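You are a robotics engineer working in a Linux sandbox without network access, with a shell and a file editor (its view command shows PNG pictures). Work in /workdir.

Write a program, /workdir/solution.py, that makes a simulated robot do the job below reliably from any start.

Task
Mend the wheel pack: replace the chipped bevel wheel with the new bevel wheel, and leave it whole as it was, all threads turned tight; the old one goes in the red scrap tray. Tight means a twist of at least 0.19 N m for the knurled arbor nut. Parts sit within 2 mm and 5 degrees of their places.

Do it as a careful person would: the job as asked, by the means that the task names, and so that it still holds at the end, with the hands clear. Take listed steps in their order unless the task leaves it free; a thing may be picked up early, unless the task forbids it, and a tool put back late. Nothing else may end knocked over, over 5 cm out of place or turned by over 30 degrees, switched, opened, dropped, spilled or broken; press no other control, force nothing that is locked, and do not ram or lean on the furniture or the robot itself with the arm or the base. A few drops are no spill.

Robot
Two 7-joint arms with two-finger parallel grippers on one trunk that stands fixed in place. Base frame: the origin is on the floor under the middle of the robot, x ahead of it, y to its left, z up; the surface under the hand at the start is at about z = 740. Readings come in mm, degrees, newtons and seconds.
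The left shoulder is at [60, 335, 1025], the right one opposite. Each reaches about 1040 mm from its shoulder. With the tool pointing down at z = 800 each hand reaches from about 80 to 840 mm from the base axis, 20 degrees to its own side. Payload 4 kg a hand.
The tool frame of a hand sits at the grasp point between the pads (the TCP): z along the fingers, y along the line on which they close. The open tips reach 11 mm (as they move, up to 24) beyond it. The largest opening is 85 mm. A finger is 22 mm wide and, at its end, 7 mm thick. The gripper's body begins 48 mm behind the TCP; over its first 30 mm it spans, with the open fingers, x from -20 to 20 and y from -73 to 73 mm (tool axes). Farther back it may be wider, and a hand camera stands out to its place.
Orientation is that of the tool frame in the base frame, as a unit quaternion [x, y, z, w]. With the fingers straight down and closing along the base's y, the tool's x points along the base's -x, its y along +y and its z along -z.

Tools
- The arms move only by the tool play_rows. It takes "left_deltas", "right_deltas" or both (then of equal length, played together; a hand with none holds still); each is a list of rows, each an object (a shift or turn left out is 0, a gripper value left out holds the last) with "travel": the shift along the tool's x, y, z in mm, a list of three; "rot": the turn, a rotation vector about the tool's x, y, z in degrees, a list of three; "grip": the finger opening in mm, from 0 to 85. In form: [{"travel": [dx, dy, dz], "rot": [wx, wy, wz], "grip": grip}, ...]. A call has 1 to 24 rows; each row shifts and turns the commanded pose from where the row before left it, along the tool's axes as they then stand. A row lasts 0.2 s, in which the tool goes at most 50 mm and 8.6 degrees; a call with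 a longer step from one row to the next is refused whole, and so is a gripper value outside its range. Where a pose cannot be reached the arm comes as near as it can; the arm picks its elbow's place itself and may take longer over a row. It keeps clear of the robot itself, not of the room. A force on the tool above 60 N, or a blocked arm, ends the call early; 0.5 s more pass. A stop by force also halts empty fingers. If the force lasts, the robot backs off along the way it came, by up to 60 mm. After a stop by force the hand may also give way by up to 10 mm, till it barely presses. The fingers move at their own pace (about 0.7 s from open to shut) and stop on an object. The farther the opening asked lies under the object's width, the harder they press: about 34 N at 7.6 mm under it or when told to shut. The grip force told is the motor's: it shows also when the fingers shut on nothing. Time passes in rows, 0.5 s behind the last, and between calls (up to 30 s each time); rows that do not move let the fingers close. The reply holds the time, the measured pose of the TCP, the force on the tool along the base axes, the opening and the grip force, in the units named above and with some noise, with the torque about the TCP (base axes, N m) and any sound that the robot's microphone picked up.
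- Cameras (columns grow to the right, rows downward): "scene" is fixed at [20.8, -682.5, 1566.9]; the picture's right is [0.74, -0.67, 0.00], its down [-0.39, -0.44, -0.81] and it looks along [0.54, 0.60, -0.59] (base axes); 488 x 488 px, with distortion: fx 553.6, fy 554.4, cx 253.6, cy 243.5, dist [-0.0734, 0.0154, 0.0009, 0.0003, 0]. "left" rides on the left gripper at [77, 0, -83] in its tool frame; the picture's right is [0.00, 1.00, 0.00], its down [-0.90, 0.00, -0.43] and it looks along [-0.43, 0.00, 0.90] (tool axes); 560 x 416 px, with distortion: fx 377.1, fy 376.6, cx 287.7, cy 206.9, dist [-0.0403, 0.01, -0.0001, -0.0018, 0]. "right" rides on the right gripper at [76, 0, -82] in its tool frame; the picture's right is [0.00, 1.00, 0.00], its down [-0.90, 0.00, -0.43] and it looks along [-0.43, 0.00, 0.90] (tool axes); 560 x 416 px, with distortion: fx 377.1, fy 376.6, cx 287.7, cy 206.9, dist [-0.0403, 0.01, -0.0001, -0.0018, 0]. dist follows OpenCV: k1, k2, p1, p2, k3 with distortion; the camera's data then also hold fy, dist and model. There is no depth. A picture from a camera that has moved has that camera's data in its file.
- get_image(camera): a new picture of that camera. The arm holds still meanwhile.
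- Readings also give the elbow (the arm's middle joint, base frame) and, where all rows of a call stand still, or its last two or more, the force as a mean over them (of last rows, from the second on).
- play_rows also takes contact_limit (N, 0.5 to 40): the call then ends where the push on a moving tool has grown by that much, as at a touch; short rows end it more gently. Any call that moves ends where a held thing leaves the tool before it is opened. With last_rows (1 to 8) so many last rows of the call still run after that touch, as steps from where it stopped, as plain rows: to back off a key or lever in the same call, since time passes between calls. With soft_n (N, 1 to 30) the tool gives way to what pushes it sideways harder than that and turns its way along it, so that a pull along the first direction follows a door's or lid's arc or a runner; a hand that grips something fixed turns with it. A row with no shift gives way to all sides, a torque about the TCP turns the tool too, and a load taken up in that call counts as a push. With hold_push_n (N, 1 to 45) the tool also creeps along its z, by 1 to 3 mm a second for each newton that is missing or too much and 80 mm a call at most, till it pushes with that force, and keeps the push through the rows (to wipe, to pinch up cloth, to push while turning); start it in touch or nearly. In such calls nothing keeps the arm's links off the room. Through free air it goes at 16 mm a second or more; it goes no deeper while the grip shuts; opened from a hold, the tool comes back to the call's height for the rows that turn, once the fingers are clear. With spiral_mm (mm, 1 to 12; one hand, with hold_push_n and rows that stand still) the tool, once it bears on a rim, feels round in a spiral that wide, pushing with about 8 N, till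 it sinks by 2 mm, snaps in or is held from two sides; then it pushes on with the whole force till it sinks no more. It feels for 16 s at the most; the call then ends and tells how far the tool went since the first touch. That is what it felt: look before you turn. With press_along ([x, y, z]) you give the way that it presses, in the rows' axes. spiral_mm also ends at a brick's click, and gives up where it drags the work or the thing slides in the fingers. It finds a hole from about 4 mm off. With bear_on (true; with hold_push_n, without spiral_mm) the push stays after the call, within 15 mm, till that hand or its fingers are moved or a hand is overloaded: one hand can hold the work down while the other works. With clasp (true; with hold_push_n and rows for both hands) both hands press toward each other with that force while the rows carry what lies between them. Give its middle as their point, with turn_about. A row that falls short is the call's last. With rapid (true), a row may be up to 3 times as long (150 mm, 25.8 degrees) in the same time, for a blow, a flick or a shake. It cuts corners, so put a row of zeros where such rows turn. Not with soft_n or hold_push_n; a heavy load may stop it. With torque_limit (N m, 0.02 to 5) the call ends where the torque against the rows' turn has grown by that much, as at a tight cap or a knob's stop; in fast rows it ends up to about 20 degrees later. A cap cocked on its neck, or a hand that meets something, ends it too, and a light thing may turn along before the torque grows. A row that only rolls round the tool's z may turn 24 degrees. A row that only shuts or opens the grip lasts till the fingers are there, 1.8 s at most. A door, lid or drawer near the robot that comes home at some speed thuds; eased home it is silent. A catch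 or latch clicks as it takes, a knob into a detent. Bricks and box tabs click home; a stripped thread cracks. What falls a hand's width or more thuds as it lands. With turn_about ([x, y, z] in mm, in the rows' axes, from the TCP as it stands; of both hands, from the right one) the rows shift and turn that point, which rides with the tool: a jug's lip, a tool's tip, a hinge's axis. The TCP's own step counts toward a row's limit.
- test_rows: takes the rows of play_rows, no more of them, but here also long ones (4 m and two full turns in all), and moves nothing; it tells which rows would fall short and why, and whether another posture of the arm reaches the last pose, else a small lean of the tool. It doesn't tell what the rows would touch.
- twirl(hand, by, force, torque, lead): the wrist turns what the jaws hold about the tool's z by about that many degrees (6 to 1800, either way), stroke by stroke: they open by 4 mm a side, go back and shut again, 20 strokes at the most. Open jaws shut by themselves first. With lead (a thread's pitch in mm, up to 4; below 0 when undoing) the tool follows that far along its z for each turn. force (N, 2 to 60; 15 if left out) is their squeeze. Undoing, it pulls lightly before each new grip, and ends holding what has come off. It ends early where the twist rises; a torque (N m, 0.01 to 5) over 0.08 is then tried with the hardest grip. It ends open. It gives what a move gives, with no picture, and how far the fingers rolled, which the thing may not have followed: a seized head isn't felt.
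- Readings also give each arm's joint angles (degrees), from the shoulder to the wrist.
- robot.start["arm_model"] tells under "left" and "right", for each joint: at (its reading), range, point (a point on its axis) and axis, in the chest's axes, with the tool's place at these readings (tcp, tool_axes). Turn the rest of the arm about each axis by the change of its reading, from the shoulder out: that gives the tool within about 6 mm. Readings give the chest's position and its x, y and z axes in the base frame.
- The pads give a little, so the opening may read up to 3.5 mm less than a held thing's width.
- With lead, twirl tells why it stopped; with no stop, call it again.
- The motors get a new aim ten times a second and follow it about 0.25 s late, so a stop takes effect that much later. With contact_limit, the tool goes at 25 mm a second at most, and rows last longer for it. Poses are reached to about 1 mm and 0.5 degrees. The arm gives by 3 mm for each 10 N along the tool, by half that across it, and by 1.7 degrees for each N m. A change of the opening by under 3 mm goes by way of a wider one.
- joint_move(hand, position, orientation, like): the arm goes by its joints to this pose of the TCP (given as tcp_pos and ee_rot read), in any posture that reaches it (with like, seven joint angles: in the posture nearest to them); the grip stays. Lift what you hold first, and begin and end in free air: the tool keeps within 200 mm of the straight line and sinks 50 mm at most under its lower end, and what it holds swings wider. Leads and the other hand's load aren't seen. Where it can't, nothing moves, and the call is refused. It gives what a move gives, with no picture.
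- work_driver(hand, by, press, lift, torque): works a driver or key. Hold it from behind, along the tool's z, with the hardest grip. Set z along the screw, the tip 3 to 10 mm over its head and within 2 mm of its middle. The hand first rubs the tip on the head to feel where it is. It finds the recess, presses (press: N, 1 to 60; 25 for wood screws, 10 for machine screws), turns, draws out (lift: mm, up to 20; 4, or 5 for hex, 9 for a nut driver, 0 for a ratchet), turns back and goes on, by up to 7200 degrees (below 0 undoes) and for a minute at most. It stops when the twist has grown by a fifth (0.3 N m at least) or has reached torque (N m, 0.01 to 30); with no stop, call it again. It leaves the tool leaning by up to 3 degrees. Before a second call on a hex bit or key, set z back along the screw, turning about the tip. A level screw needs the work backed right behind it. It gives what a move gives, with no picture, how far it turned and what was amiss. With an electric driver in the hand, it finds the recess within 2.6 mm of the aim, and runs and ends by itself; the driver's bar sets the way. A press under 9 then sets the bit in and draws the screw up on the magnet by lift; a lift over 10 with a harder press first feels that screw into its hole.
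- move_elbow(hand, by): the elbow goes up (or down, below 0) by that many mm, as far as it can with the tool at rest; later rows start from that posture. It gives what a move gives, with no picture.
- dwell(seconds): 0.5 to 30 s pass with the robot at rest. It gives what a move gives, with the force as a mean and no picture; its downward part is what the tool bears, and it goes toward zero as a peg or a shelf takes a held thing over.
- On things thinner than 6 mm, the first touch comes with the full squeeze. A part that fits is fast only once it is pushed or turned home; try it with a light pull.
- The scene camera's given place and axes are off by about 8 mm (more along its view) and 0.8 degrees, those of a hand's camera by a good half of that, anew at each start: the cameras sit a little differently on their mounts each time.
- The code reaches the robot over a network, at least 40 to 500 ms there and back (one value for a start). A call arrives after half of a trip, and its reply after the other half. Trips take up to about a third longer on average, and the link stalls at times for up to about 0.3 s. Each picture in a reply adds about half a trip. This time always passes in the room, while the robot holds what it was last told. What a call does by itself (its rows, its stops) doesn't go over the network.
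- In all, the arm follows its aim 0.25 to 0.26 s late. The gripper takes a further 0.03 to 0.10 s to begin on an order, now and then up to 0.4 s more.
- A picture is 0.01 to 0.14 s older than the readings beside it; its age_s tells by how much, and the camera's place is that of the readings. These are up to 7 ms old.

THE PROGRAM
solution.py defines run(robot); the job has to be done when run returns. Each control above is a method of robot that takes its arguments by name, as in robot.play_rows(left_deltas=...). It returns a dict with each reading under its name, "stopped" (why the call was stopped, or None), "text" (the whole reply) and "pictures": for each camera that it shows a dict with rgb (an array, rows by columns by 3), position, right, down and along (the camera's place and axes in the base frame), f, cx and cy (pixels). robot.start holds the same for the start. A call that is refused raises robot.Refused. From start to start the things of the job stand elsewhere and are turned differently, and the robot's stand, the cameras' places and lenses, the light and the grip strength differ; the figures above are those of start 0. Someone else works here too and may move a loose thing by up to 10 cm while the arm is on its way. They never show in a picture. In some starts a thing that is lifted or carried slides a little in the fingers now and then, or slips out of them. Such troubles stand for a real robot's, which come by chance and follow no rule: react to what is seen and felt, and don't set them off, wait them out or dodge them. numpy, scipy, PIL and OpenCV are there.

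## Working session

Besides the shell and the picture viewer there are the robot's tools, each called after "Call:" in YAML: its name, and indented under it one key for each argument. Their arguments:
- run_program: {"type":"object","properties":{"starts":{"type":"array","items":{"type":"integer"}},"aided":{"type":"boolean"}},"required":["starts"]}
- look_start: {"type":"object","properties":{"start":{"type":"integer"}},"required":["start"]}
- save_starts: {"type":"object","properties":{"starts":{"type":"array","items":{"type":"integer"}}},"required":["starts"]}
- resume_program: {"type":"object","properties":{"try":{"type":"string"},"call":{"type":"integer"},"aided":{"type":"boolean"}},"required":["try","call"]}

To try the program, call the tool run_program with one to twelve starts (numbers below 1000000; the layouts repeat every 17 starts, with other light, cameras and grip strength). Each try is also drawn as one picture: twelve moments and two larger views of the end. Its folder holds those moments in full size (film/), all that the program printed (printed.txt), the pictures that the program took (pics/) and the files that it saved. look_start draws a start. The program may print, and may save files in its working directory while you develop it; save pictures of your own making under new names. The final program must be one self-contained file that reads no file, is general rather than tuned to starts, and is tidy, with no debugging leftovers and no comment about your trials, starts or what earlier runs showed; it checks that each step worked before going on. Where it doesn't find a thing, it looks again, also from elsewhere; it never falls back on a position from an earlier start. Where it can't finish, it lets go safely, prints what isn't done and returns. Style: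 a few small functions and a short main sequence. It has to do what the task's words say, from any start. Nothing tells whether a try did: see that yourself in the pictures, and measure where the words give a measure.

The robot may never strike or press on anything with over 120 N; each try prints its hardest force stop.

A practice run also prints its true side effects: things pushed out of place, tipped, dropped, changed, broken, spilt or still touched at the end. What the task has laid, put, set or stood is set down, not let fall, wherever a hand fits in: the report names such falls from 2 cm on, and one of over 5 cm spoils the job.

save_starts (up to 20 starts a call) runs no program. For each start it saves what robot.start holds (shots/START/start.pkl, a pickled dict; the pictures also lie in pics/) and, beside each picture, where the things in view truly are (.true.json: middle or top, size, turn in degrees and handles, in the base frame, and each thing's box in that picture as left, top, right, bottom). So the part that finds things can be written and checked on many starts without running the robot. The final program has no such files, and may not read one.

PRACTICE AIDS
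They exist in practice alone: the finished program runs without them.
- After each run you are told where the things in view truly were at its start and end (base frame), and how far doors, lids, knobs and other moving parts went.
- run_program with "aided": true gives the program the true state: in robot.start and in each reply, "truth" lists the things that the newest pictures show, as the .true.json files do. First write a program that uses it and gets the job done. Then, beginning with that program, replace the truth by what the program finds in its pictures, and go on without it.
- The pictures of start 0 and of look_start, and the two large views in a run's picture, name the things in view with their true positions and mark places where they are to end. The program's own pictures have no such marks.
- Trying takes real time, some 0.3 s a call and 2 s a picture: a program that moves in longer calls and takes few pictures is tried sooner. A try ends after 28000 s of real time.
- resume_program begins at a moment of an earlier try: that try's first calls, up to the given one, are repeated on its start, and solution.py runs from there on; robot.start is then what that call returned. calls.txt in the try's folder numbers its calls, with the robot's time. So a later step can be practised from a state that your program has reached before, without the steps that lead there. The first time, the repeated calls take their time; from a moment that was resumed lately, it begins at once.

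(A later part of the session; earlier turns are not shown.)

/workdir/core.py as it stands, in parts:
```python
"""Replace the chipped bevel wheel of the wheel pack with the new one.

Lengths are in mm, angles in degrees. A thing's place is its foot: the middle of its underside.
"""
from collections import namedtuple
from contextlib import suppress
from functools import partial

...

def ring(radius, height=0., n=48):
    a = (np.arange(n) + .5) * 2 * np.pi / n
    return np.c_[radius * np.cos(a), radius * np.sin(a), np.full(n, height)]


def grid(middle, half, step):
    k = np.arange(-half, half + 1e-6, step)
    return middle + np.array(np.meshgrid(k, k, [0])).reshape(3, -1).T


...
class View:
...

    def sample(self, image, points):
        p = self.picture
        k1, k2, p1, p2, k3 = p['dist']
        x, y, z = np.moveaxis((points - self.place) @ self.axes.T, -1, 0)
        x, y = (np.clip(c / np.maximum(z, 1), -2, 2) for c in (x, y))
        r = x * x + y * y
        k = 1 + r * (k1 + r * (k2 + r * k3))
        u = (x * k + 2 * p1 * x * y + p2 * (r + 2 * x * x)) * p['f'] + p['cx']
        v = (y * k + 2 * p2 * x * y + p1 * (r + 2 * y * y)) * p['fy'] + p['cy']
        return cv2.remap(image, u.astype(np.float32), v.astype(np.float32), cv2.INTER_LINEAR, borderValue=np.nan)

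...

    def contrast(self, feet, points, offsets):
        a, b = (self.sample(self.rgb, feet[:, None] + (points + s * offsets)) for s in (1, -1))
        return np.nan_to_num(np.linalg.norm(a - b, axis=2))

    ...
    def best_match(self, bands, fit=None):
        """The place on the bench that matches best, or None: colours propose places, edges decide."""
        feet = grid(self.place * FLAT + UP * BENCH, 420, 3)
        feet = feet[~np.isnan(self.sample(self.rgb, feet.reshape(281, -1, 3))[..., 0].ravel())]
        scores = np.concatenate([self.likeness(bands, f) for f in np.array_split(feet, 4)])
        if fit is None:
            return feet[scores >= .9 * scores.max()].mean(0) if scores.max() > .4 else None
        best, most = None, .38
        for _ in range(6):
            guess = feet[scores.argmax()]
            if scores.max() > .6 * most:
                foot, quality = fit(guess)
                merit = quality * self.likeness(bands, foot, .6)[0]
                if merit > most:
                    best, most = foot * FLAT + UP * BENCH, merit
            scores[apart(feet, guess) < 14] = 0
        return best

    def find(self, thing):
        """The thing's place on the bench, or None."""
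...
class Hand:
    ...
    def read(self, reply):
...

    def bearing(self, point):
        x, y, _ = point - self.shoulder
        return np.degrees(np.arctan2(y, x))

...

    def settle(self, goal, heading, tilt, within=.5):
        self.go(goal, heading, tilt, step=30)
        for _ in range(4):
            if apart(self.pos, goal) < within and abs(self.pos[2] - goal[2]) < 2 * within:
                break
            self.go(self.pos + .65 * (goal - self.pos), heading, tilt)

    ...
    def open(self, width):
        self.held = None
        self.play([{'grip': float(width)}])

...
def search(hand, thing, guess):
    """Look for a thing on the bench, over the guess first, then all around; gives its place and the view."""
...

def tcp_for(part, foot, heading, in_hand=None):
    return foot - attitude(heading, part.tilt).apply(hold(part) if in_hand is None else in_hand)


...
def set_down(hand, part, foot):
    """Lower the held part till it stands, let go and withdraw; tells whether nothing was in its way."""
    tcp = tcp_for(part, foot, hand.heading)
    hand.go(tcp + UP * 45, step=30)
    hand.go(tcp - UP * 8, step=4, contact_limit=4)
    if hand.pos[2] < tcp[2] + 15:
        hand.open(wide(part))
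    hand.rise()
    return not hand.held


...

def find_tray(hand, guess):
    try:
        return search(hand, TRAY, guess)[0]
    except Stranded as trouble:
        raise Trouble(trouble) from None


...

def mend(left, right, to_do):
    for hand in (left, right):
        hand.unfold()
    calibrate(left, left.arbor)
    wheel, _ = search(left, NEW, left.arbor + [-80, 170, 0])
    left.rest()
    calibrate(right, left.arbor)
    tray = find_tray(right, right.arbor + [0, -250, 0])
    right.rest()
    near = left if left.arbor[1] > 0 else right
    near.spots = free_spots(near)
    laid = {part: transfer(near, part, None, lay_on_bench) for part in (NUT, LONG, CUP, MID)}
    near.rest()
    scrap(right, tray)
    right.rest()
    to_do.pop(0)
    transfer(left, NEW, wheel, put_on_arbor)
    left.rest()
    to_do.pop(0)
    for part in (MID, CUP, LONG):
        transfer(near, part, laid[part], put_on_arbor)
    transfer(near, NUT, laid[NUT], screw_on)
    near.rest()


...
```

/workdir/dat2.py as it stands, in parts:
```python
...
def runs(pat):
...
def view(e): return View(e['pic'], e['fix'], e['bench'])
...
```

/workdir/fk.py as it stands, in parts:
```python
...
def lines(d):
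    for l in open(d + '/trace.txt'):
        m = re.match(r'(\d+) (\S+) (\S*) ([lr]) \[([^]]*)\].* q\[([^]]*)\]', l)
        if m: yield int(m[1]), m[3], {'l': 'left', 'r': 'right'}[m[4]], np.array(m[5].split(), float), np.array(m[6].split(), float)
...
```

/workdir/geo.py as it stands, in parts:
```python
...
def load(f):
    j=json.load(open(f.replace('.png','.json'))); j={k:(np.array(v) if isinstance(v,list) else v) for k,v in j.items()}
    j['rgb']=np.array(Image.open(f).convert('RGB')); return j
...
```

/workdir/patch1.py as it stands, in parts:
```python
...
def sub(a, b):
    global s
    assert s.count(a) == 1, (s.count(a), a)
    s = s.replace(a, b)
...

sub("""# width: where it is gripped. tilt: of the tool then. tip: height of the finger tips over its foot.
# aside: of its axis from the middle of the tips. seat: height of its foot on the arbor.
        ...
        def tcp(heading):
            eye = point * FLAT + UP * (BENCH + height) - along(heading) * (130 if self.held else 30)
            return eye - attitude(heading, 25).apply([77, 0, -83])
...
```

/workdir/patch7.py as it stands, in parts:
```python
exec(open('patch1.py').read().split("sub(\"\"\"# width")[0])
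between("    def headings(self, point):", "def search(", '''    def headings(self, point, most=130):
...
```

```bash
cd /workdir && cat > t23.py <<'E'
import pickle, glob, sys, numpy as np, re
np.set_printoptions(suppress=True, precision=0)
for d in sorted(glob.glob('runs/'+sys.argv[1])):
    try: L=pickle.load(open(d+'/log.pkl','rb'))
    except Exception: continue
    last={}
    for e in L:
        for o in e['truth']:
            if 'centre' not in o: continue
            c=np.array(o['centre']); n=o['name']
            if n in last and c[2]<760 and last[n][0][2]<760 and np.linalg.norm(c-last[n][0])>12:
                print(d[5:],n,last[n][0],'t',round(last[n][1]),'->',c,'t',round(e['t']),e['tag'][-40:])
            last[n]=(c,e['t'])
    e=L[-1]; ax=last['flute wheel'][0]
    bad=[(n,last[n][0]) for n,z in (('bevel wheel',836),('cup wheel',876),('long spacer',886),('knurled arbor nut',911)) if np.linalg.norm(last[n][0]-[ax[0],ax[1],z])>1.8]
    if bad: print(d,'END',bad)
E
python t23.py '02[37]_*'; python t23.py '030_*'
```

```text
023_start34 middle spacer [295. -99. 748.] t 375 -> [403. -51. 748.] t 385 take_from_bench:middle/search:middle
runs/023_start38 END [('bevel wheel', array([487.,  76., 750.]))]
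023_start39 cup wheel [ 525. -242.  754.] t 434 -> [ 521. -262.  754.] t 444 take_from_bench:cup/search:cup
runs/023_start40 END [('bevel wheel', array([525., 175., 750.])), ('knurled arbor nut', array([332., -94., 964.]))]
runs/023_start42 END [('bevel wheel', array([586., 241., 750.])), ('knurled arbor nut', array([246., -67., 748.]))]
027_start48 cup wheel [484. 196. 754.] t 412 -> [489. 161. 754.] t 422 take_from_bench:cup/search:cup
027_start48 long spacer [445.  95. 756.] t 456 -> [460. 125. 756.] t 464 take_from_bench:long
027_start48 long spacer [460. 125. 756.] t 464 -> [469. 143. 756.] t 469 take_from_bench:long/search:long
027_start50 bevel wheel [654. 250. 750.] t 376 -> [635. 172. 750.] t 399 take_from_bench:new/search:new
027_start51 cup wheel [283.   0. 754.] t 398 -> [335.   7. 754.] t 407 take_from_bench:cup/search:cup
030_start70 long spacer [386. 127. 756.] t 384 -> [315. 168. 756.] t 388 take_from_bench:long
030_start71 cup wheel [415. 188. 754.] t 420 -> [416. 210. 754.] t 430 take_from_bench:cup/search:cup
030_start73 bevel wheel [583. 208. 750.] t 348 -> [593.  44. 750.] t 359 take_from_bench:new/search:new
030_start76 bevel wheel [585. 241. 750.] t 308 -> [637. 251. 750.] t 312 take_from_bench:new
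030_start76 bevel wheel [637. 251. 750.] t 312 -> [672. 258. 750.] t 314 take_from_bench:new/search:new
030_start78 cup wheel [486. 208. 754.] t 395 -> [482. 164. 754.] t 404 take_from_bench:cup/search:cup
030_start80 bevel wheel [541.  70. 750.] t 335 -> [536. 122. 750.] t 339 take_from_bench:new
030_start80 bevel wheel [536. 122. 750.] t 339 -> [535. 140. 750.] t 343 take_from_bench:new/search:new
```

View /workdir/runs/030_start79/film.png

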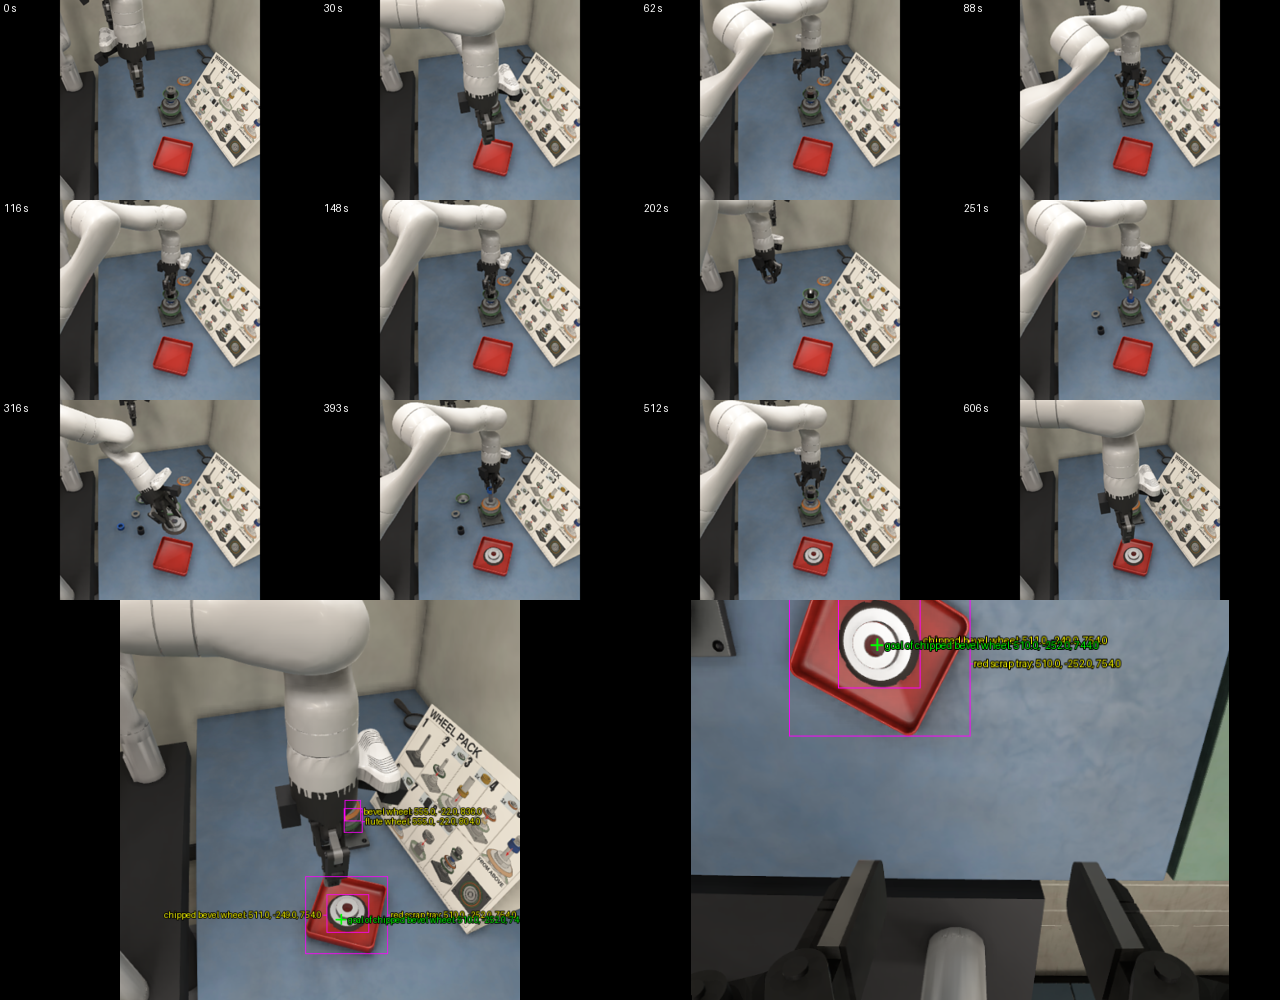

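```bash
cd /workdir && python - <<'E'
import pickle, glob, numpy as np, collections
from fk import lines
D=[]
for f in glob.glob('shots/*/start.pkl'):
    P=pickle.load(open(f,'rb'))['pictures']
    for c in ('left','right'):
        k1,k2,p1,p2,k3=P[c]['dist']; x=np.linspace(1.05,2.83,50); r=x*x
        D.append([k1,k2,k3,P[c]['f'],(x*(1+r*(k1+r*(k2+r*k3)))).min()*P[c]['f']])
D=np.array(D); print(D.min(0).round(3),D.max(0).round(3))
O=collections.defaultdict(list)
for d in glob.glob('runs/02[2379]_*')+glob.glob('runs/030_*'):
    T=open(d+'/trace.txt').read().split('\n'); prev=None
    for l,(n,tag,s,p,q) in zip(T,lines(d)):
        last=tag.split('/')[-1]
        if last.startswith('lay_') and 'contact_limit' in l and prev is not None:
            O[last+('*' if '/' in tag else '')].append((round(p[2]-(prev[2]-45),1),'stopped' in l))
        prev=p
for k,v in sorted(O.items()): print(k,len(v),np.percentile([a for a,b in v],[0,50,90,100]).round(1),'no touch',sum(not b for a,b in v))
E
```

```text
[ -0.    0.    0.  377.1 383.2] [ -0.    0.    0.  377.1 383.2]
lay_in_tray:chipped 45 [-1.7  0.2  1.9  8.3] no touch 0
lay_on_bench:arbor 46 [-4.8 -0.1  1.6 21.3] no touch 0
lay_on_bench:arbor* 23 [-3.   1.6  5.1  5.6] no touch 0
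lay_on_bench:chipped 12 [-1.7  0.3  3.   4.6] no touch 0
lay_on_bench:cup 51 [-2.5  0.4  2.2  5.3] no touch 0
lay_on_bench:long 45 [-4.5 -0.4  1.6  2.7] no touch 0
lay_on_bench:long* 13 [-3.   4.8  7.7  8.6] no touch 0
lay_on_bench:middle 45 [-3.7 -0.3  1.7  3.8] no touch 0
lay_on_bench:middle* 1 [-4.9 -4.9 -4.9 -4.9] no touch 0
lay_on_bench:new 6 [-1.7  1.   4.   5.8] no touch 0
```

```bash
cd /workdir && python - <<'E'
import pickle, glob
S=set()
for f in glob.glob('shots/*/start.pkl'):
    P=pickle.load(open(f,'rb'))['pictures']
    for c in ('left','right'): S.add((tuple(P[c]['dist']),P[c]['f'],P[c]['cx'],P[c]['rgb'].shape))
print(len(S),sorted(S)[:3])
E
cat > patch8.py <<'E'
exec(open('patch1.py').read().split("sub(\"\"\"# width")[0])
sub('''        feet = feet[~np.isnan(self.sample(self.rgb, feet.reshape(281, -1, 3))[..., 0].ravel())]
''', '')
sub("    if hand.pos[2] < tcp[2] + 15:\n", "    if hand.pos[2] < tcp[2] + 12:\n")
open('core.py','w').write(s)
E
python patch8.py; awk 'length>120' core.py; python -m pyflakes core.py 2>&1 | head; python - <<'E'
import time
from dat2 import *
d,L=next(runs('030_start79'))
for e in L:
    if re.search(r'search:\w+$',e['tag']):
        t=time.time(); p=view(e).find(e['thing']); print(e['tag'],p,round(time.time()-t,1))
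E
```

```text
1 [((np.float64(-0.0403), np.float64(0.01), np.float64(-0.0001), np.float64(-0.0018), np.float64(0.0)), 377.1, 287.7, (416, 560, 3))]
python3.13: No module named pyflakes
calibrate/search:wheel [554.6 -22.4 740. ] 1.0
search:new None 0.7
search:new [698.7 218.7 740. ] 0.8
calibrate/search:wheel [554.  -21.7 740. ] 0.9
search:red [ 510.3 -248.1  740. ] 0.8
take_from_bench:new/search:new [699.2 218.8 740. ] 0.9
take_from_bench:middle/search:middle [304.  -42.8 740. ] 0.5
take_from_bench:cup/search:cup [434.2 108.6 740. ] 0.8
take_from_bench:long/search:long [394.3 -91.9 740. ] 0.6
take_from_bench:arbor/search:arbor [383.6  18.3 740. ] 0.8
```

```bash
cd /workdir && cat > patch9.py <<'E'
exec(open('patch1.py').read().split("sub(\"\"\"# width")[0])
sub('''"""Replace the chipped bevel wheel of the wheel pack with the new one.

Lengths''', '''"""Replace the chipped bevel wheel of the wheel pack with the new one.

The hand cameras find the pack, the new wheel and the tray by their colours and circular edges. The hand nearer
to the pack lays the nut and the parts above the chipped wheel on the bench, the right hand takes that wheel to
the tray, the left hand puts the new one on, and the rest goes back in reverse order.

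Lengths''')
sub('''def ring(radius, height=0., n=48):
''', '''def ring(radius, height=0., n=48):
    """Points on a level circle."""
''')
sub('''def grid(middle, half, step):
''', '''def grid(middle, half, step):
    """Points on a level square."""
''')
sub('''    def sample(self, image, points):
''', '''    def sample(self, image, points):
        """The image's values where the points show; NaN outside it."""
''')
sub('''    def contrast(self, feet, points, offsets):
''', '''    def contrast(self, feet, points, offsets):
        """For each foot, the change of colour across each of the points around it."""
''')
sub('''    def bearing(self, point):
''', '''    def bearing(self, point):
        """The heading from the shoulder to a point."""
''')
sub('''    def settle(self, goal, heading, tilt, within=.5):
''', '''    def settle(self, goal, heading, tilt, within=.5):
        """Go to a pose and take out what the arm falls short by."""
''')
sub('''def tcp_for(part, foot, heading, in_hand=None):
''', '''def tcp_for(part, foot, heading, in_hand=None):
    """Where the TCP is when the held part's foot is at `foot`."""
''')
sub('''def find_tray(hand, guess):
''', '''def find_tray(hand, guess):
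    """The tray's place; unlike a part, it is nothing that the other hand could fetch."""
''')
sub('''def mend(left, right, to_do):
''', '''def mend(left, right, to_do):
    """The whole job; what is done is struck off `to_do`."""
''')
open('core.py','w').write(s)
E
python patch9.py; awk 'length>120' core.py; cp core.py solution.py; cp core.py old/core_031.py; python - <<'E'
import ast,re
src=open('/workdir/solution.py').read(); t=ast.parse(src)
names=[n.name for n in ast.walk(t) if isinstance(n,(ast.FunctionDef,ast.ClassDef))]+[x.id for n in t.body if isinstance(n,ast.Assign) for x in n.targets]
print([n for n in names if len(re.findall(r'\b'+n+r'\b',src))<2], len(src.split('\n')), re.findall(r'truth|pickle|open\(\'|\.save',src))
import solution
E
```

```text
[] 843 []
```

Call:
run_program:
  starts: [1001,1002,1003,1004,1005,1006,1007,1008,1009,1010,1011,1012]

```text
start 1001: the program ran to its end; ended at 587 s after 370 calls; force stops 0; side effects: none; picture: runs/031_start1001/film.png
truly, at the start (base frame, mm): flute wheel middle [555.0, 28.0, 804.0], turned -90.0 degrees; bevel wheel middle [473.0, 167.0, 750.0], turned 123.0 degrees; middle spacer middle [555.0, 28.0, 854.0], turned -90.0 degrees; cup wheel middle [555.0, 28.0, 876.0], turned -90.0 degrees; long spacer middle [555.0, 28.0, 886.0], turned -90.0 degrees; knurled arbor nut middle [555.0, 28.0, 911.0], turned -90.0 degrees; chipped bevel wheel middle [555.0, 28.0, 836.0], turned -90.0 degrees; red scrap tray inside top [504.0, -246.0, 744.0], turned 85.0 degrees
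truly, at the end (base frame, mm): flute wheel middle [555.0, 28.0, 804.0], turned -90.0 degrees; bevel wheel middle [555.0, 28.0, 836.0], turned 52.0 degrees; middle spacer middle [555.0, 28.0, 854.0], turned -89.0 degrees; cup wheel middle [555.0, 28.0, 876.0], turned 123.0 degrees; long spacer middle [555.0, 28.0, 886.0], turned -90.0 degrees; knurled arbor nut middle [555.0, 28.0, 911.0], turned -78.0 degrees; chipped bevel wheel middle [503.0, -242.0, 754.0], turned -167.0 degrees; red scrap tray inside top [504.0, -246.0, 744.0], turned 85.0 degrees; red scrap tray middle [504.0, -246.0, 754.0], turned -95.0 degrees
the cup wheel slipped out of the fingers; trying again
The wheel pack is mended.

start 1002: the program ran to its end; ended at 601 s after 354 calls; force stops 0; side effects: none; picture: runs/031_start1002/film.png
truly, at the start (base frame, mm): flute wheel middle [605.0, 28.0, 804.0], turned -90.0 degrees; bevel wheel middle [653.0, 252.0, 750.0], turned -13.0 degrees; middle spacer middle [605.0, 28.0, 854.0], turned -90.0 degrees; cup wheel middle [605.0, 28.0, 876.0], turned -90.0 degrees; long spacer middle [605.0, 28.0, 886.0], turned -90.0 degrees; knurled arbor nut middle [605.0, 28.0, 911.0], turned -90.0 degrees; chipped bevel wheel middle [605.0, 28.0, 836.0], turned -90.0 degrees; red scrap tray inside top [574.0, -175.0, 744.0], turned 66.0 degrees; red scrap tray middle [574.0, -175.0, 754.0], turned -114.0 degrees
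truly, at the end (base frame, mm): flute wheel middle [605.0, 28.0, 804.0], turned -90.0 degrees; bevel wheel middle [605.0, 28.0, 836.0], turned -65.0 degrees; cup wheel middle [605.0, 28.0, 876.0], turned -88.0 degrees; long spacer middle [605.0, 28.0, 886.0], turned -90.0 degrees; knurled arbor nut middle [605.0, 28.0, 911.0], turned -77.0 degrees; chipped bevel wheel middle [573.0, -178.0, 754.0], turned -107.0 degrees; red scrap tray inside top [574.0, -175.0, 744.0], turned 66.0 degrees; red scrap tray middle [574.0, -175.0, 754.0], turned -114.0 degrees
The wheel pack is mended.

start 1003: the program ran to its end; ended at 597 s after 346 calls; force stops 0; side effects: none; picture: runs/031_start1003/film.png
truly, at the start (base frame, mm): flute wheel middle [555.0, 28.0, 804.0], turned -90.0 degrees; bevel wheel middle [359.0, 107.0, 750.0], turned -114.0 degrees; middle spacer middle [555.0, 28.0, 854.0], turned -90.0 degrees; cup wheel middle [555.0, 28.0, 876.0], turned -90.0 degrees; long spacer middle [555.0, 28.0, 886.0], turned -90.0 degrees; knurled arbor nut middle [555.0, 28.0, 911.0], turned -90.0 degrees; chipped bevel wheel middle [555.0, 28.0, 836.0], turned -90.0 degrees; red scrap tray inside top [694.0, -285.0, 744.0], turned 72.0 degrees
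truly, at the end (base frame, mm): flute wheel middle [555.0, 28.0, 804.0], turned -90.0 degrees; bevel wheel middle [555.0, 28.0, 836.0], turned 173.0 degrees; middle spacer middle [555.0, 28.0, 854.0], turned -89.0 degrees; cup wheel middle [555.0, 28.0, 876.0], turned -89.0 degrees; long spacer middle [555.0, 28.0, 886.0], turned -89.0 degrees; knurled arbor nut middle [555.0, 28.0, 911.0], turned -78.0 degrees; chipped bevel wheel middle [693.0, -285.0, 754.0], turned -123.0 degrees; red scrap tray inside top [694.0, -285.0, 744.0], turned 72.0 degrees; red scrap tray middle [694.0, -285.0, 754.0], turned -108.0 degrees
The wheel pack is mended.

start 1004: the program ran to its end; ended at 676 s after 371 calls; force stops 0; side effects: none; picture: runs/031_start1004/film.png
truly, at the start (base frame, mm): flute wheel middle [555.0, 78.0, 804.0], turned -90.0 degrees; bevel wheel middle [478.0, 210.0, 750.0], turned -74.0 degrees; middle spacer middle [555.0, 78.0, 854.0], turned -90.0 degrees; cup wheel middle [555.0, 78.0, 876.0], turned -90.0 degrees; long spacer middle [555.0, 78.0, 886.0], turned -90.0 degrees; knurled arbor nut middle [555.0, 78.0, 911.0], turned -90.0 degrees; chipped bevel wheel middle [555.0, 78.0, 836.0], turned -90.0 degrees; red scrap tray inside top [543.0, -259.0, 744.0], turned 76.0 degrees; red scrap tray middle [543.0, -259.0, 754.0], turned -104.0 degrees
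truly, at the end (base frame, mm): flute wheel middle [555.0, 78.0, 804.0], turned -90.0 degrees; bevel wheel middle [555.0, 78.0, 836.0], turned -144.0 degrees; middle spacer middle [555.0, 78.0, 854.0], turned -64.0 degrees; cup wheel middle [555.0, 78.0, 876.0], turned -89.0 degrees; long spacer middle [555.0, 78.0, 886.0], turned -91.0 degrees; knurled arbor nut middle [555.0, 78.0, 911.0], turned -76.0 degrees; chipped bevel wheel middle [545.0, -255.0, 754.0], turned -160.0 degrees; red scrap tray inside top [543.0, -259.0, 744.0], turned 76.0 degrees; red scrap tray middle [543.0, -259.0, 754.0], turned -104.0 degrees
The wheel pack is mended.

start 1005: the program ran to its end; ended at 690 s after 398 calls; force stops 0; side effects: none; picture: runs/031_start1005/film.png
truly, at the start (base frame, mm): flute wheel middle [555.0, 78.0, 804.0], turned -90.0 degrees; bevel wheel middle [632.0, 208.0, 750.0], turned -174.0 degrees; middle spacer middle [555.0, 78.0, 854.0], turned -90.0 degrees; cup wheel middle [555.0, 78.0, 876.0], turned -90.0 degrees; long spacer middle [555.0, 78.0, 886.0], turned -90.0 degrees; knurled arbor nut middle [555.0, 78.0, 911.0], turned -90.0 degrees; chipped bevel wheel middle [555.0, 78.0, 836.0], turned -90.0 degrees; red scrap tray inside top [485.0, -112.0, 744.0], turned 99.0 degrees; red scrap tray middle [485.0, -112.0, 754.0], turned -81.0 degrees
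truly, at the end (base frame, mm): flute wheel middle [555.0, 78.0, 804.0], turned -90.0 degrees; bevel wheel middle [555.0, 78.0, 836.0], turned 180.0 degrees; cup wheel middle [555.0, 78.0, 876.0], turned 178.0 degrees; long spacer middle [555.0, 78.0, 886.0], turned -90.0 degrees; knurled arbor nut middle [555.0, 78.0, 911.0], turned -73.0 degrees; chipped bevel wheel middle [485.0, -112.0, 754.0], turned -142.0 degrees; red scrap tray inside top [485.0, -112.0, 744.0], turned 99.0 degrees; red scrap tray middle [485.0, -112.0, 754.0], turned -81.0 degrees
the cup wheel slipped out of the fingers; trying again
the cup wheel slipped out of the fingers; trying again
The wheel pack is mended.

start 1006: the program ran to its end; ended at 584 s after 367 calls; force stops 0; side effects: none; picture: runs/031_start1006/film.png
truly, at the start (base frame, mm): flute wheel middle [555.0, 78.0, 804.0], turned -90.0 degrees; bevel wheel middle [553.0, 256.0, 750.0], turned -15.0 degrees; middle spacer middle [555.0, 78.0, 854.0], turned -90.0 degrees; cup wheel middle [555.0, 78.0, 876.0], turned -90.0 degrees; long spacer middle [555.0, 78.0, 886.0], turned -90.0 degrees; knurled arbor nut middle [555.0, 78.0, 911.0], turned -90.0 degrees; chipped bevel wheel middle [555.0, 78.0, 836.0], turned -90.0 degrees; red scrap tray inside top [487.0, -191.0, 744.0], turned 51.0 degrees; red scrap tray middle [487.0, -191.0, 754.0], turned -129.0 degrees
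truly, at the end (base frame, mm): flute wheel middle [555.0, 78.0, 804.0], turned -90.0 degrees; bevel wheel middle [555.0, 78.0, 836.0], turned -75.0 degrees; cup wheel middle [555.0, 78.0, 876.0], turned -90.0 degrees; long spacer middle [555.0, 78.0, 886.0], turned -91.0 degrees; knurled arbor nut middle [555.0, 78.0, 911.0], turned -77.0 degrees; chipped bevel wheel middle [488.0, -189.0, 754.0], turned -161.0 degrees; red scrap tray inside top [487.0, -191.0, 744.0], turned 51.0 degrees; red scrap tray middle [487.0, -191.0, 754.0], turned -129.0 degrees
The wheel pack is mended.

start 1007: the program ran to its end; ended at 686 s after 416 calls; force stops 0; side effects: none; picture: runs/031_start1007/film.png
truly, at the start (base frame, mm): flute wheel middle [655.0, -22.0, 804.0], turned -90.0 degrees; bevel wheel middle [487.0, 76.0, 750.0], turned -118.0 degrees; middle spacer middle [655.0, -22.0, 854.0], turned -90.0 degrees; cup wheel middle [655.0, -22.0, 876.0], turned -90.0 degrees; long spacer middle [655.0, -22.0, 886.0], turned -90.0 degrees; knurled arbor nut middle [655.0, -22.0, 911.0], turned -90.0 degrees; chipped bevel wheel middle [655.0, -22.0, 836.0], turned -90.0 degrees; red scrap tray inside top [632.0, -359.0, 744.0], turned 103.0 degrees; red scrap tray middle [632.0, -359.0, 754.0], turned -77.0 degrees
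truly, at the end (base frame, mm): flute wheel middle [655.0, -22.0, 804.0], turned -90.0 degrees; short spacer middle [655.0, -22.0, 820.0], turned -90.0 degrees; bevel wheel middle [655.0, -21.0, 836.0], turned -160.0 degrees; middle spacer middle [655.0, -22.0, 854.0], turned -78.0 degrees; cup wheel middle [655.0, -21.0, 876.0], turned -97.0 degrees; long spacer middle [655.0, -22.0, 886.0], turned -48.0 degrees; knurled arbor nut middle [655.0, -22.0, 911.0], turned -83.0 degrees; chipped bevel wheel middle [632.0, -353.0, 754.0], turned -120.0 degrees; red scrap tray inside top [632.0, -359.0, 744.0], turned 103.0 degrees; red scrap tray middle [632.0, -359.0, 754.0], turned -77.0 degrees
the new bevel wheel slipped out of the fingers; trying again
the long spacer slipped out of the fingers; trying again
the arbor nut slipped out of the fingers; trying again
The wheel pack is mended.

start 1008: the program ran to its end; ended at 621 s after 389 calls; force stops 0; side effects: none; picture: runs/031_start1008/film.png
truly, at the start (base frame, mm): flute wheel middle [655.0, -122.0, 804.0], turned -90.0 degrees; bevel wheel middle [583.0, 208.0, 750.0], turned -73.0 degrees; middle spacer middle [655.0, -122.0, 854.0], turned -90.0 degrees; cup wheel middle [655.0, -122.0, 876.0], turned -90.0 degrees; long spacer middle [655.0, -122.0, 886.0], turned -90.0 degrees; knurled arbor nut middle [655.0, -122.0, 911.0], turned -90.0 degrees; chipped bevel wheel middle [655.0, -122.0, 836.0], turned -90.0 degrees; red scrap tray inside top [650.0, -354.0, 744.0], turned 65.0 degrees
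truly, at the end (base frame, mm): flute wheel middle [655.0, -122.0, 804.0], turned -90.0 degrees; short spacer middle [655.0, -122.0, 820.0], turned -90.0 degrees; bevel wheel middle [655.0, -122.0, 836.0], turned -139.0 degrees; cup wheel middle [655.0, -122.0, 876.0], turned -84.0 degrees; long spacer middle [655.0, -122.0, 886.0], turned -86.0 degrees; knurled arbor nut middle [655.0, -122.0, 911.0], turned -145.0 degrees; chipped bevel wheel middle [650.0, -356.0, 754.0], turned -111.0 degrees; red scrap tray inside top [650.0, -354.0, 744.0], turned 65.0 degrees; red scrap tray middle [650.0, -354.0, 754.0], turned -115.0 degrees
the arbor nut slipped out of the fingers; trying again
the arbor nut slipped out of the fingers; trying again
The wheel pack is mended.

start 1009: the program ran to its end; ended at 585 s after 360 calls; force stops 0; side effects: none; picture: runs/031_start1009/film.png
truly, at the start (base frame, mm): flute wheel middle [605.0, 28.0, 804.0], turned -90.0 degrees; bevel wheel middle [525.0, 175.0, 750.0], turned -136.0 degrees; middle spacer middle [605.0, 28.0, 854.0], turned -90.0 degrees; cup wheel middle [605.0, 28.0, 876.0], turned -90.0 degrees; long spacer middle [605.0, 28.0, 886.0], turned -90.0 degrees; knurled arbor nut middle [605.0, 28.0, 911.0], turned -90.0 degrees; chipped bevel wheel middle [605.0, 28.0, 836.0], turned -90.0 degrees; red scrap tray inside top [597.0, -242.0, 744.0], turned 75.0 degrees; red scrap tray middle [597.0, -242.0, 754.0], turned -105.0 degrees
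truly, at the end (base frame, mm): flute wheel middle [605.0, 28.0, 804.0], turned -90.0 degrees; bevel wheel middle [605.0, 28.0, 836.0], turned 163.0 degrees; middle spacer middle [605.0, 28.0, 854.0], turned -89.0 degrees; cup wheel middle [605.0, 28.0, 876.0], turned -90.0 degrees; long spacer middle [605.0, 28.0, 886.0], turned -90.0 degrees; knurled arbor nut middle [605.0, 28.0, 911.0], turned -78.0 degrees; chipped bevel wheel middle [597.0, -239.0, 754.0], turned -117.0 degrees; red scrap tray inside top [597.0, -242.0, 744.0], turned 75.0 degrees; red scrap tray middle [597.0, -242.0, 754.0], turned -105.0 degrees
The wheel pack is mended.

start 1010: the program ran to its end; ended at 670 s after 397 calls; force stops 0; side effects: none; picture: runs/031_start1010/film.png
truly, at the start (base frame, mm): flute wheel middle [655.0, 78.0, 804.0], turned -90.0 degrees; bevel wheel middle [602.0, 222.0, 750.0], turned 88.0 degrees; middle spacer middle [655.0, 78.0, 854.0], turned -90.0 degrees; cup wheel middle [655.0, 78.0, 876.0], turned -90.0 degrees; long spacer middle [655.0, 78.0, 886.0], turned -90.0 degrees; knurled arbor nut middle [655.0, 78.0, 911.0], turned -90.0 degrees; chipped bevel wheel middle [655.0, 78.0, 836.0], turned -90.0 degrees; red scrap tray inside top [587.0, -251.0, 744.0], turned 54.0 degrees
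truly, at the end (base frame, mm): flute wheel middle [655.0, 78.0, 804.0], turned -90.0 degrees; bevel wheel middle [655.0, 78.0, 836.0], turned 98.0 degrees; middle spacer middle [655.0, 78.0, 854.0], turned -97.0 degrees; cup wheel middle [655.0, 78.0, 876.0], turned -90.0 degrees; long spacer middle [655.0, 78.0, 886.0], turned -100.0 degrees; knurled arbor nut middle [655.0, 78.0, 911.0], turned 36.0 degrees; chipped bevel wheel middle [589.0, -245.0, 754.0], turned -128.0 degrees; red scrap tray inside top [587.0, -251.0, 744.0], turned 54.0 degrees; red scrap tray middle [587.0, -251.0, 754.0], turned -126.0 degrees
the new bevel wheel slipped out of the fingers; trying again
The wheel pack is mended.

start 1011: the program ran to its end; ended at 613 s after 332 calls; force stops 0; side effects: none; picture: runs/031_start1011/film.png
truly, at the start (base frame, mm): flute wheel middle [555.0, 78.0, 804.0], turned -90.0 degrees; bevel wheel middle [586.0, 241.0, 750.0], turned -66.0 degrees; middle spacer middle [555.0, 78.0, 854.0], turned -90.0 degrees; cup wheel middle [555.0, 78.0, 876.0], turned -90.0 degrees; long spacer middle [555.0, 78.0, 886.0], turned -90.0 degrees; knurled arbor nut middle [555.0, 78.0, 911.0], turned -90.0 degrees; chipped bevel wheel middle [555.0, 78.0, 836.0], turned -90.0 degrees; red scrap tray inside top [528.0, -176.0, 744.0], turned 87.0 degrees; red scrap tray middle [528.0, -176.0, 754.0], turned -93.0 degrees
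truly, at the end (base frame, mm): flute wheel middle [555.0, 78.0, 804.0], turned -90.0 degrees; bevel wheel middle [555.0, 78.0, 836.0], turned -73.0 degrees; cup wheel middle [555.0, 78.0, 876.0], turned -90.0 degrees; long spacer middle [555.0, 78.0, 886.0], turned -91.0 degrees; knurled arbor nut middle [555.0, 78.0, 911.0], turned -75.0 degrees; chipped bevel wheel middle [527.0, -171.0, 754.0], turned -150.0 degrees; red scrap tray inside top [528.0, -176.0, 744.0], turned 87.0 degrees; red scrap tray middle [528.0, -176.0, 754.0], turned -93.0 degrees
The wheel pack is mended.

start 1012: the program ran to its end; ended at 567 s after 354 calls; force stops 0; side effects: none; picture: runs/031_start1012/film.png
truly, at the start (base frame, mm): flute wheel middle [555.0, 78.0, 804.0], turned -90.0 degrees; bevel wheel middle [593.0, 234.0, 750.0], turned -77.0 degrees; middle spacer middle [555.0, 78.0, 854.0], turned -90.0 degrees; cup wheel middle [555.0, 78.0, 876.0], turned -90.0 degrees; long spacer middle [555.0, 78.0, 886.0], turned -90.0 degrees; knurled arbor nut middle [555.0, 78.0, 911.0], turned -90.0 degrees; chipped bevel wheel middle [555.0, 78.0, 836.0], turned -90.0 degrees; red scrap tray inside top [544.0, -207.0, 744.0], turned 91.0 degrees
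truly, at the end (base frame, mm): flute wheel middle [555.0, 78.0, 804.0], turned -90.0 degrees; bevel wheel middle [555.0, 78.0, 836.0], turned -94.0 degrees; middle spacer middle [555.0, 78.0, 854.0], turned -90.0 degrees; cup wheel middle [555.0, 78.0, 876.0], turned -90.0 degrees; long spacer middle [555.0, 78.0, 886.0], turned -90.0 degrees; knurled arbor nut middle [555.0, 78.0, 911.0], turned 53.0 degrees; chipped bevel wheel middle [545.0, -202.0, 754.0], turned -144.0 degrees; red scrap tray inside top [545.0, -207.0, 744.0], turned 91.0 degrees; red scrap tray middle [545.0, -207.0, 754.0], turned -89.0 degrees
The wheel pack is mended.
```

```bash
cd /workdir; R=$(ls runs | tail -1 | cut -c1-3); for d in runs/${R}_*; do echo "$d: $(tr '\n' '|' < $d/printed.txt | cut -c1-400)"; done; ls $d; tail -5 $d/calls.txt | cut -c1-200
```

```text
runs/031_start1001: the cup wheel slipped out of the fingers; trying again|The wheel pack is mended.|
runs/031_start1002: The wheel pack is mended.|
runs/031_start1003: The wheel pack is mended.|
runs/031_start1004: The wheel pack is mended.|
runs/031_start1005: the cup wheel slipped out of the fingers; trying again|the cup wheel slipped out of the fingers; trying again|The wheel pack is mended.|
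runs/031_start1006: The wheel pack is mended.|
runs/031_start1007: the new bevel wheel slipped out of the fingers; trying again|the long spacer slipped out of the fingers; trying again|the arbor nut slipped out of the fingers; trying again|The wheel pack is mended.|
runs/031_start1008: the arbor nut slipped out of the fingers; trying again|the arbor nut slipped out of the fingers; trying again|The wheel pack is mended.|
runs/031_start1009: The wheel pack is mended.|
runs/031_start1010: the new bevel wheel slipped out of the fingers; trying again|The wheel pack is mended.|
runs/031_start1011: The wheel pack is mended.|
runs/031_start1012: The wheel pack is mended.|
calls.txt
film
film.png
pics
printed.txt
solution.py
350 558.9 s play_rows
351 560.1 s play_rows
352 562.2 s play_rows
353 565.7 s play_rows
354 567.2 s play_rows
```

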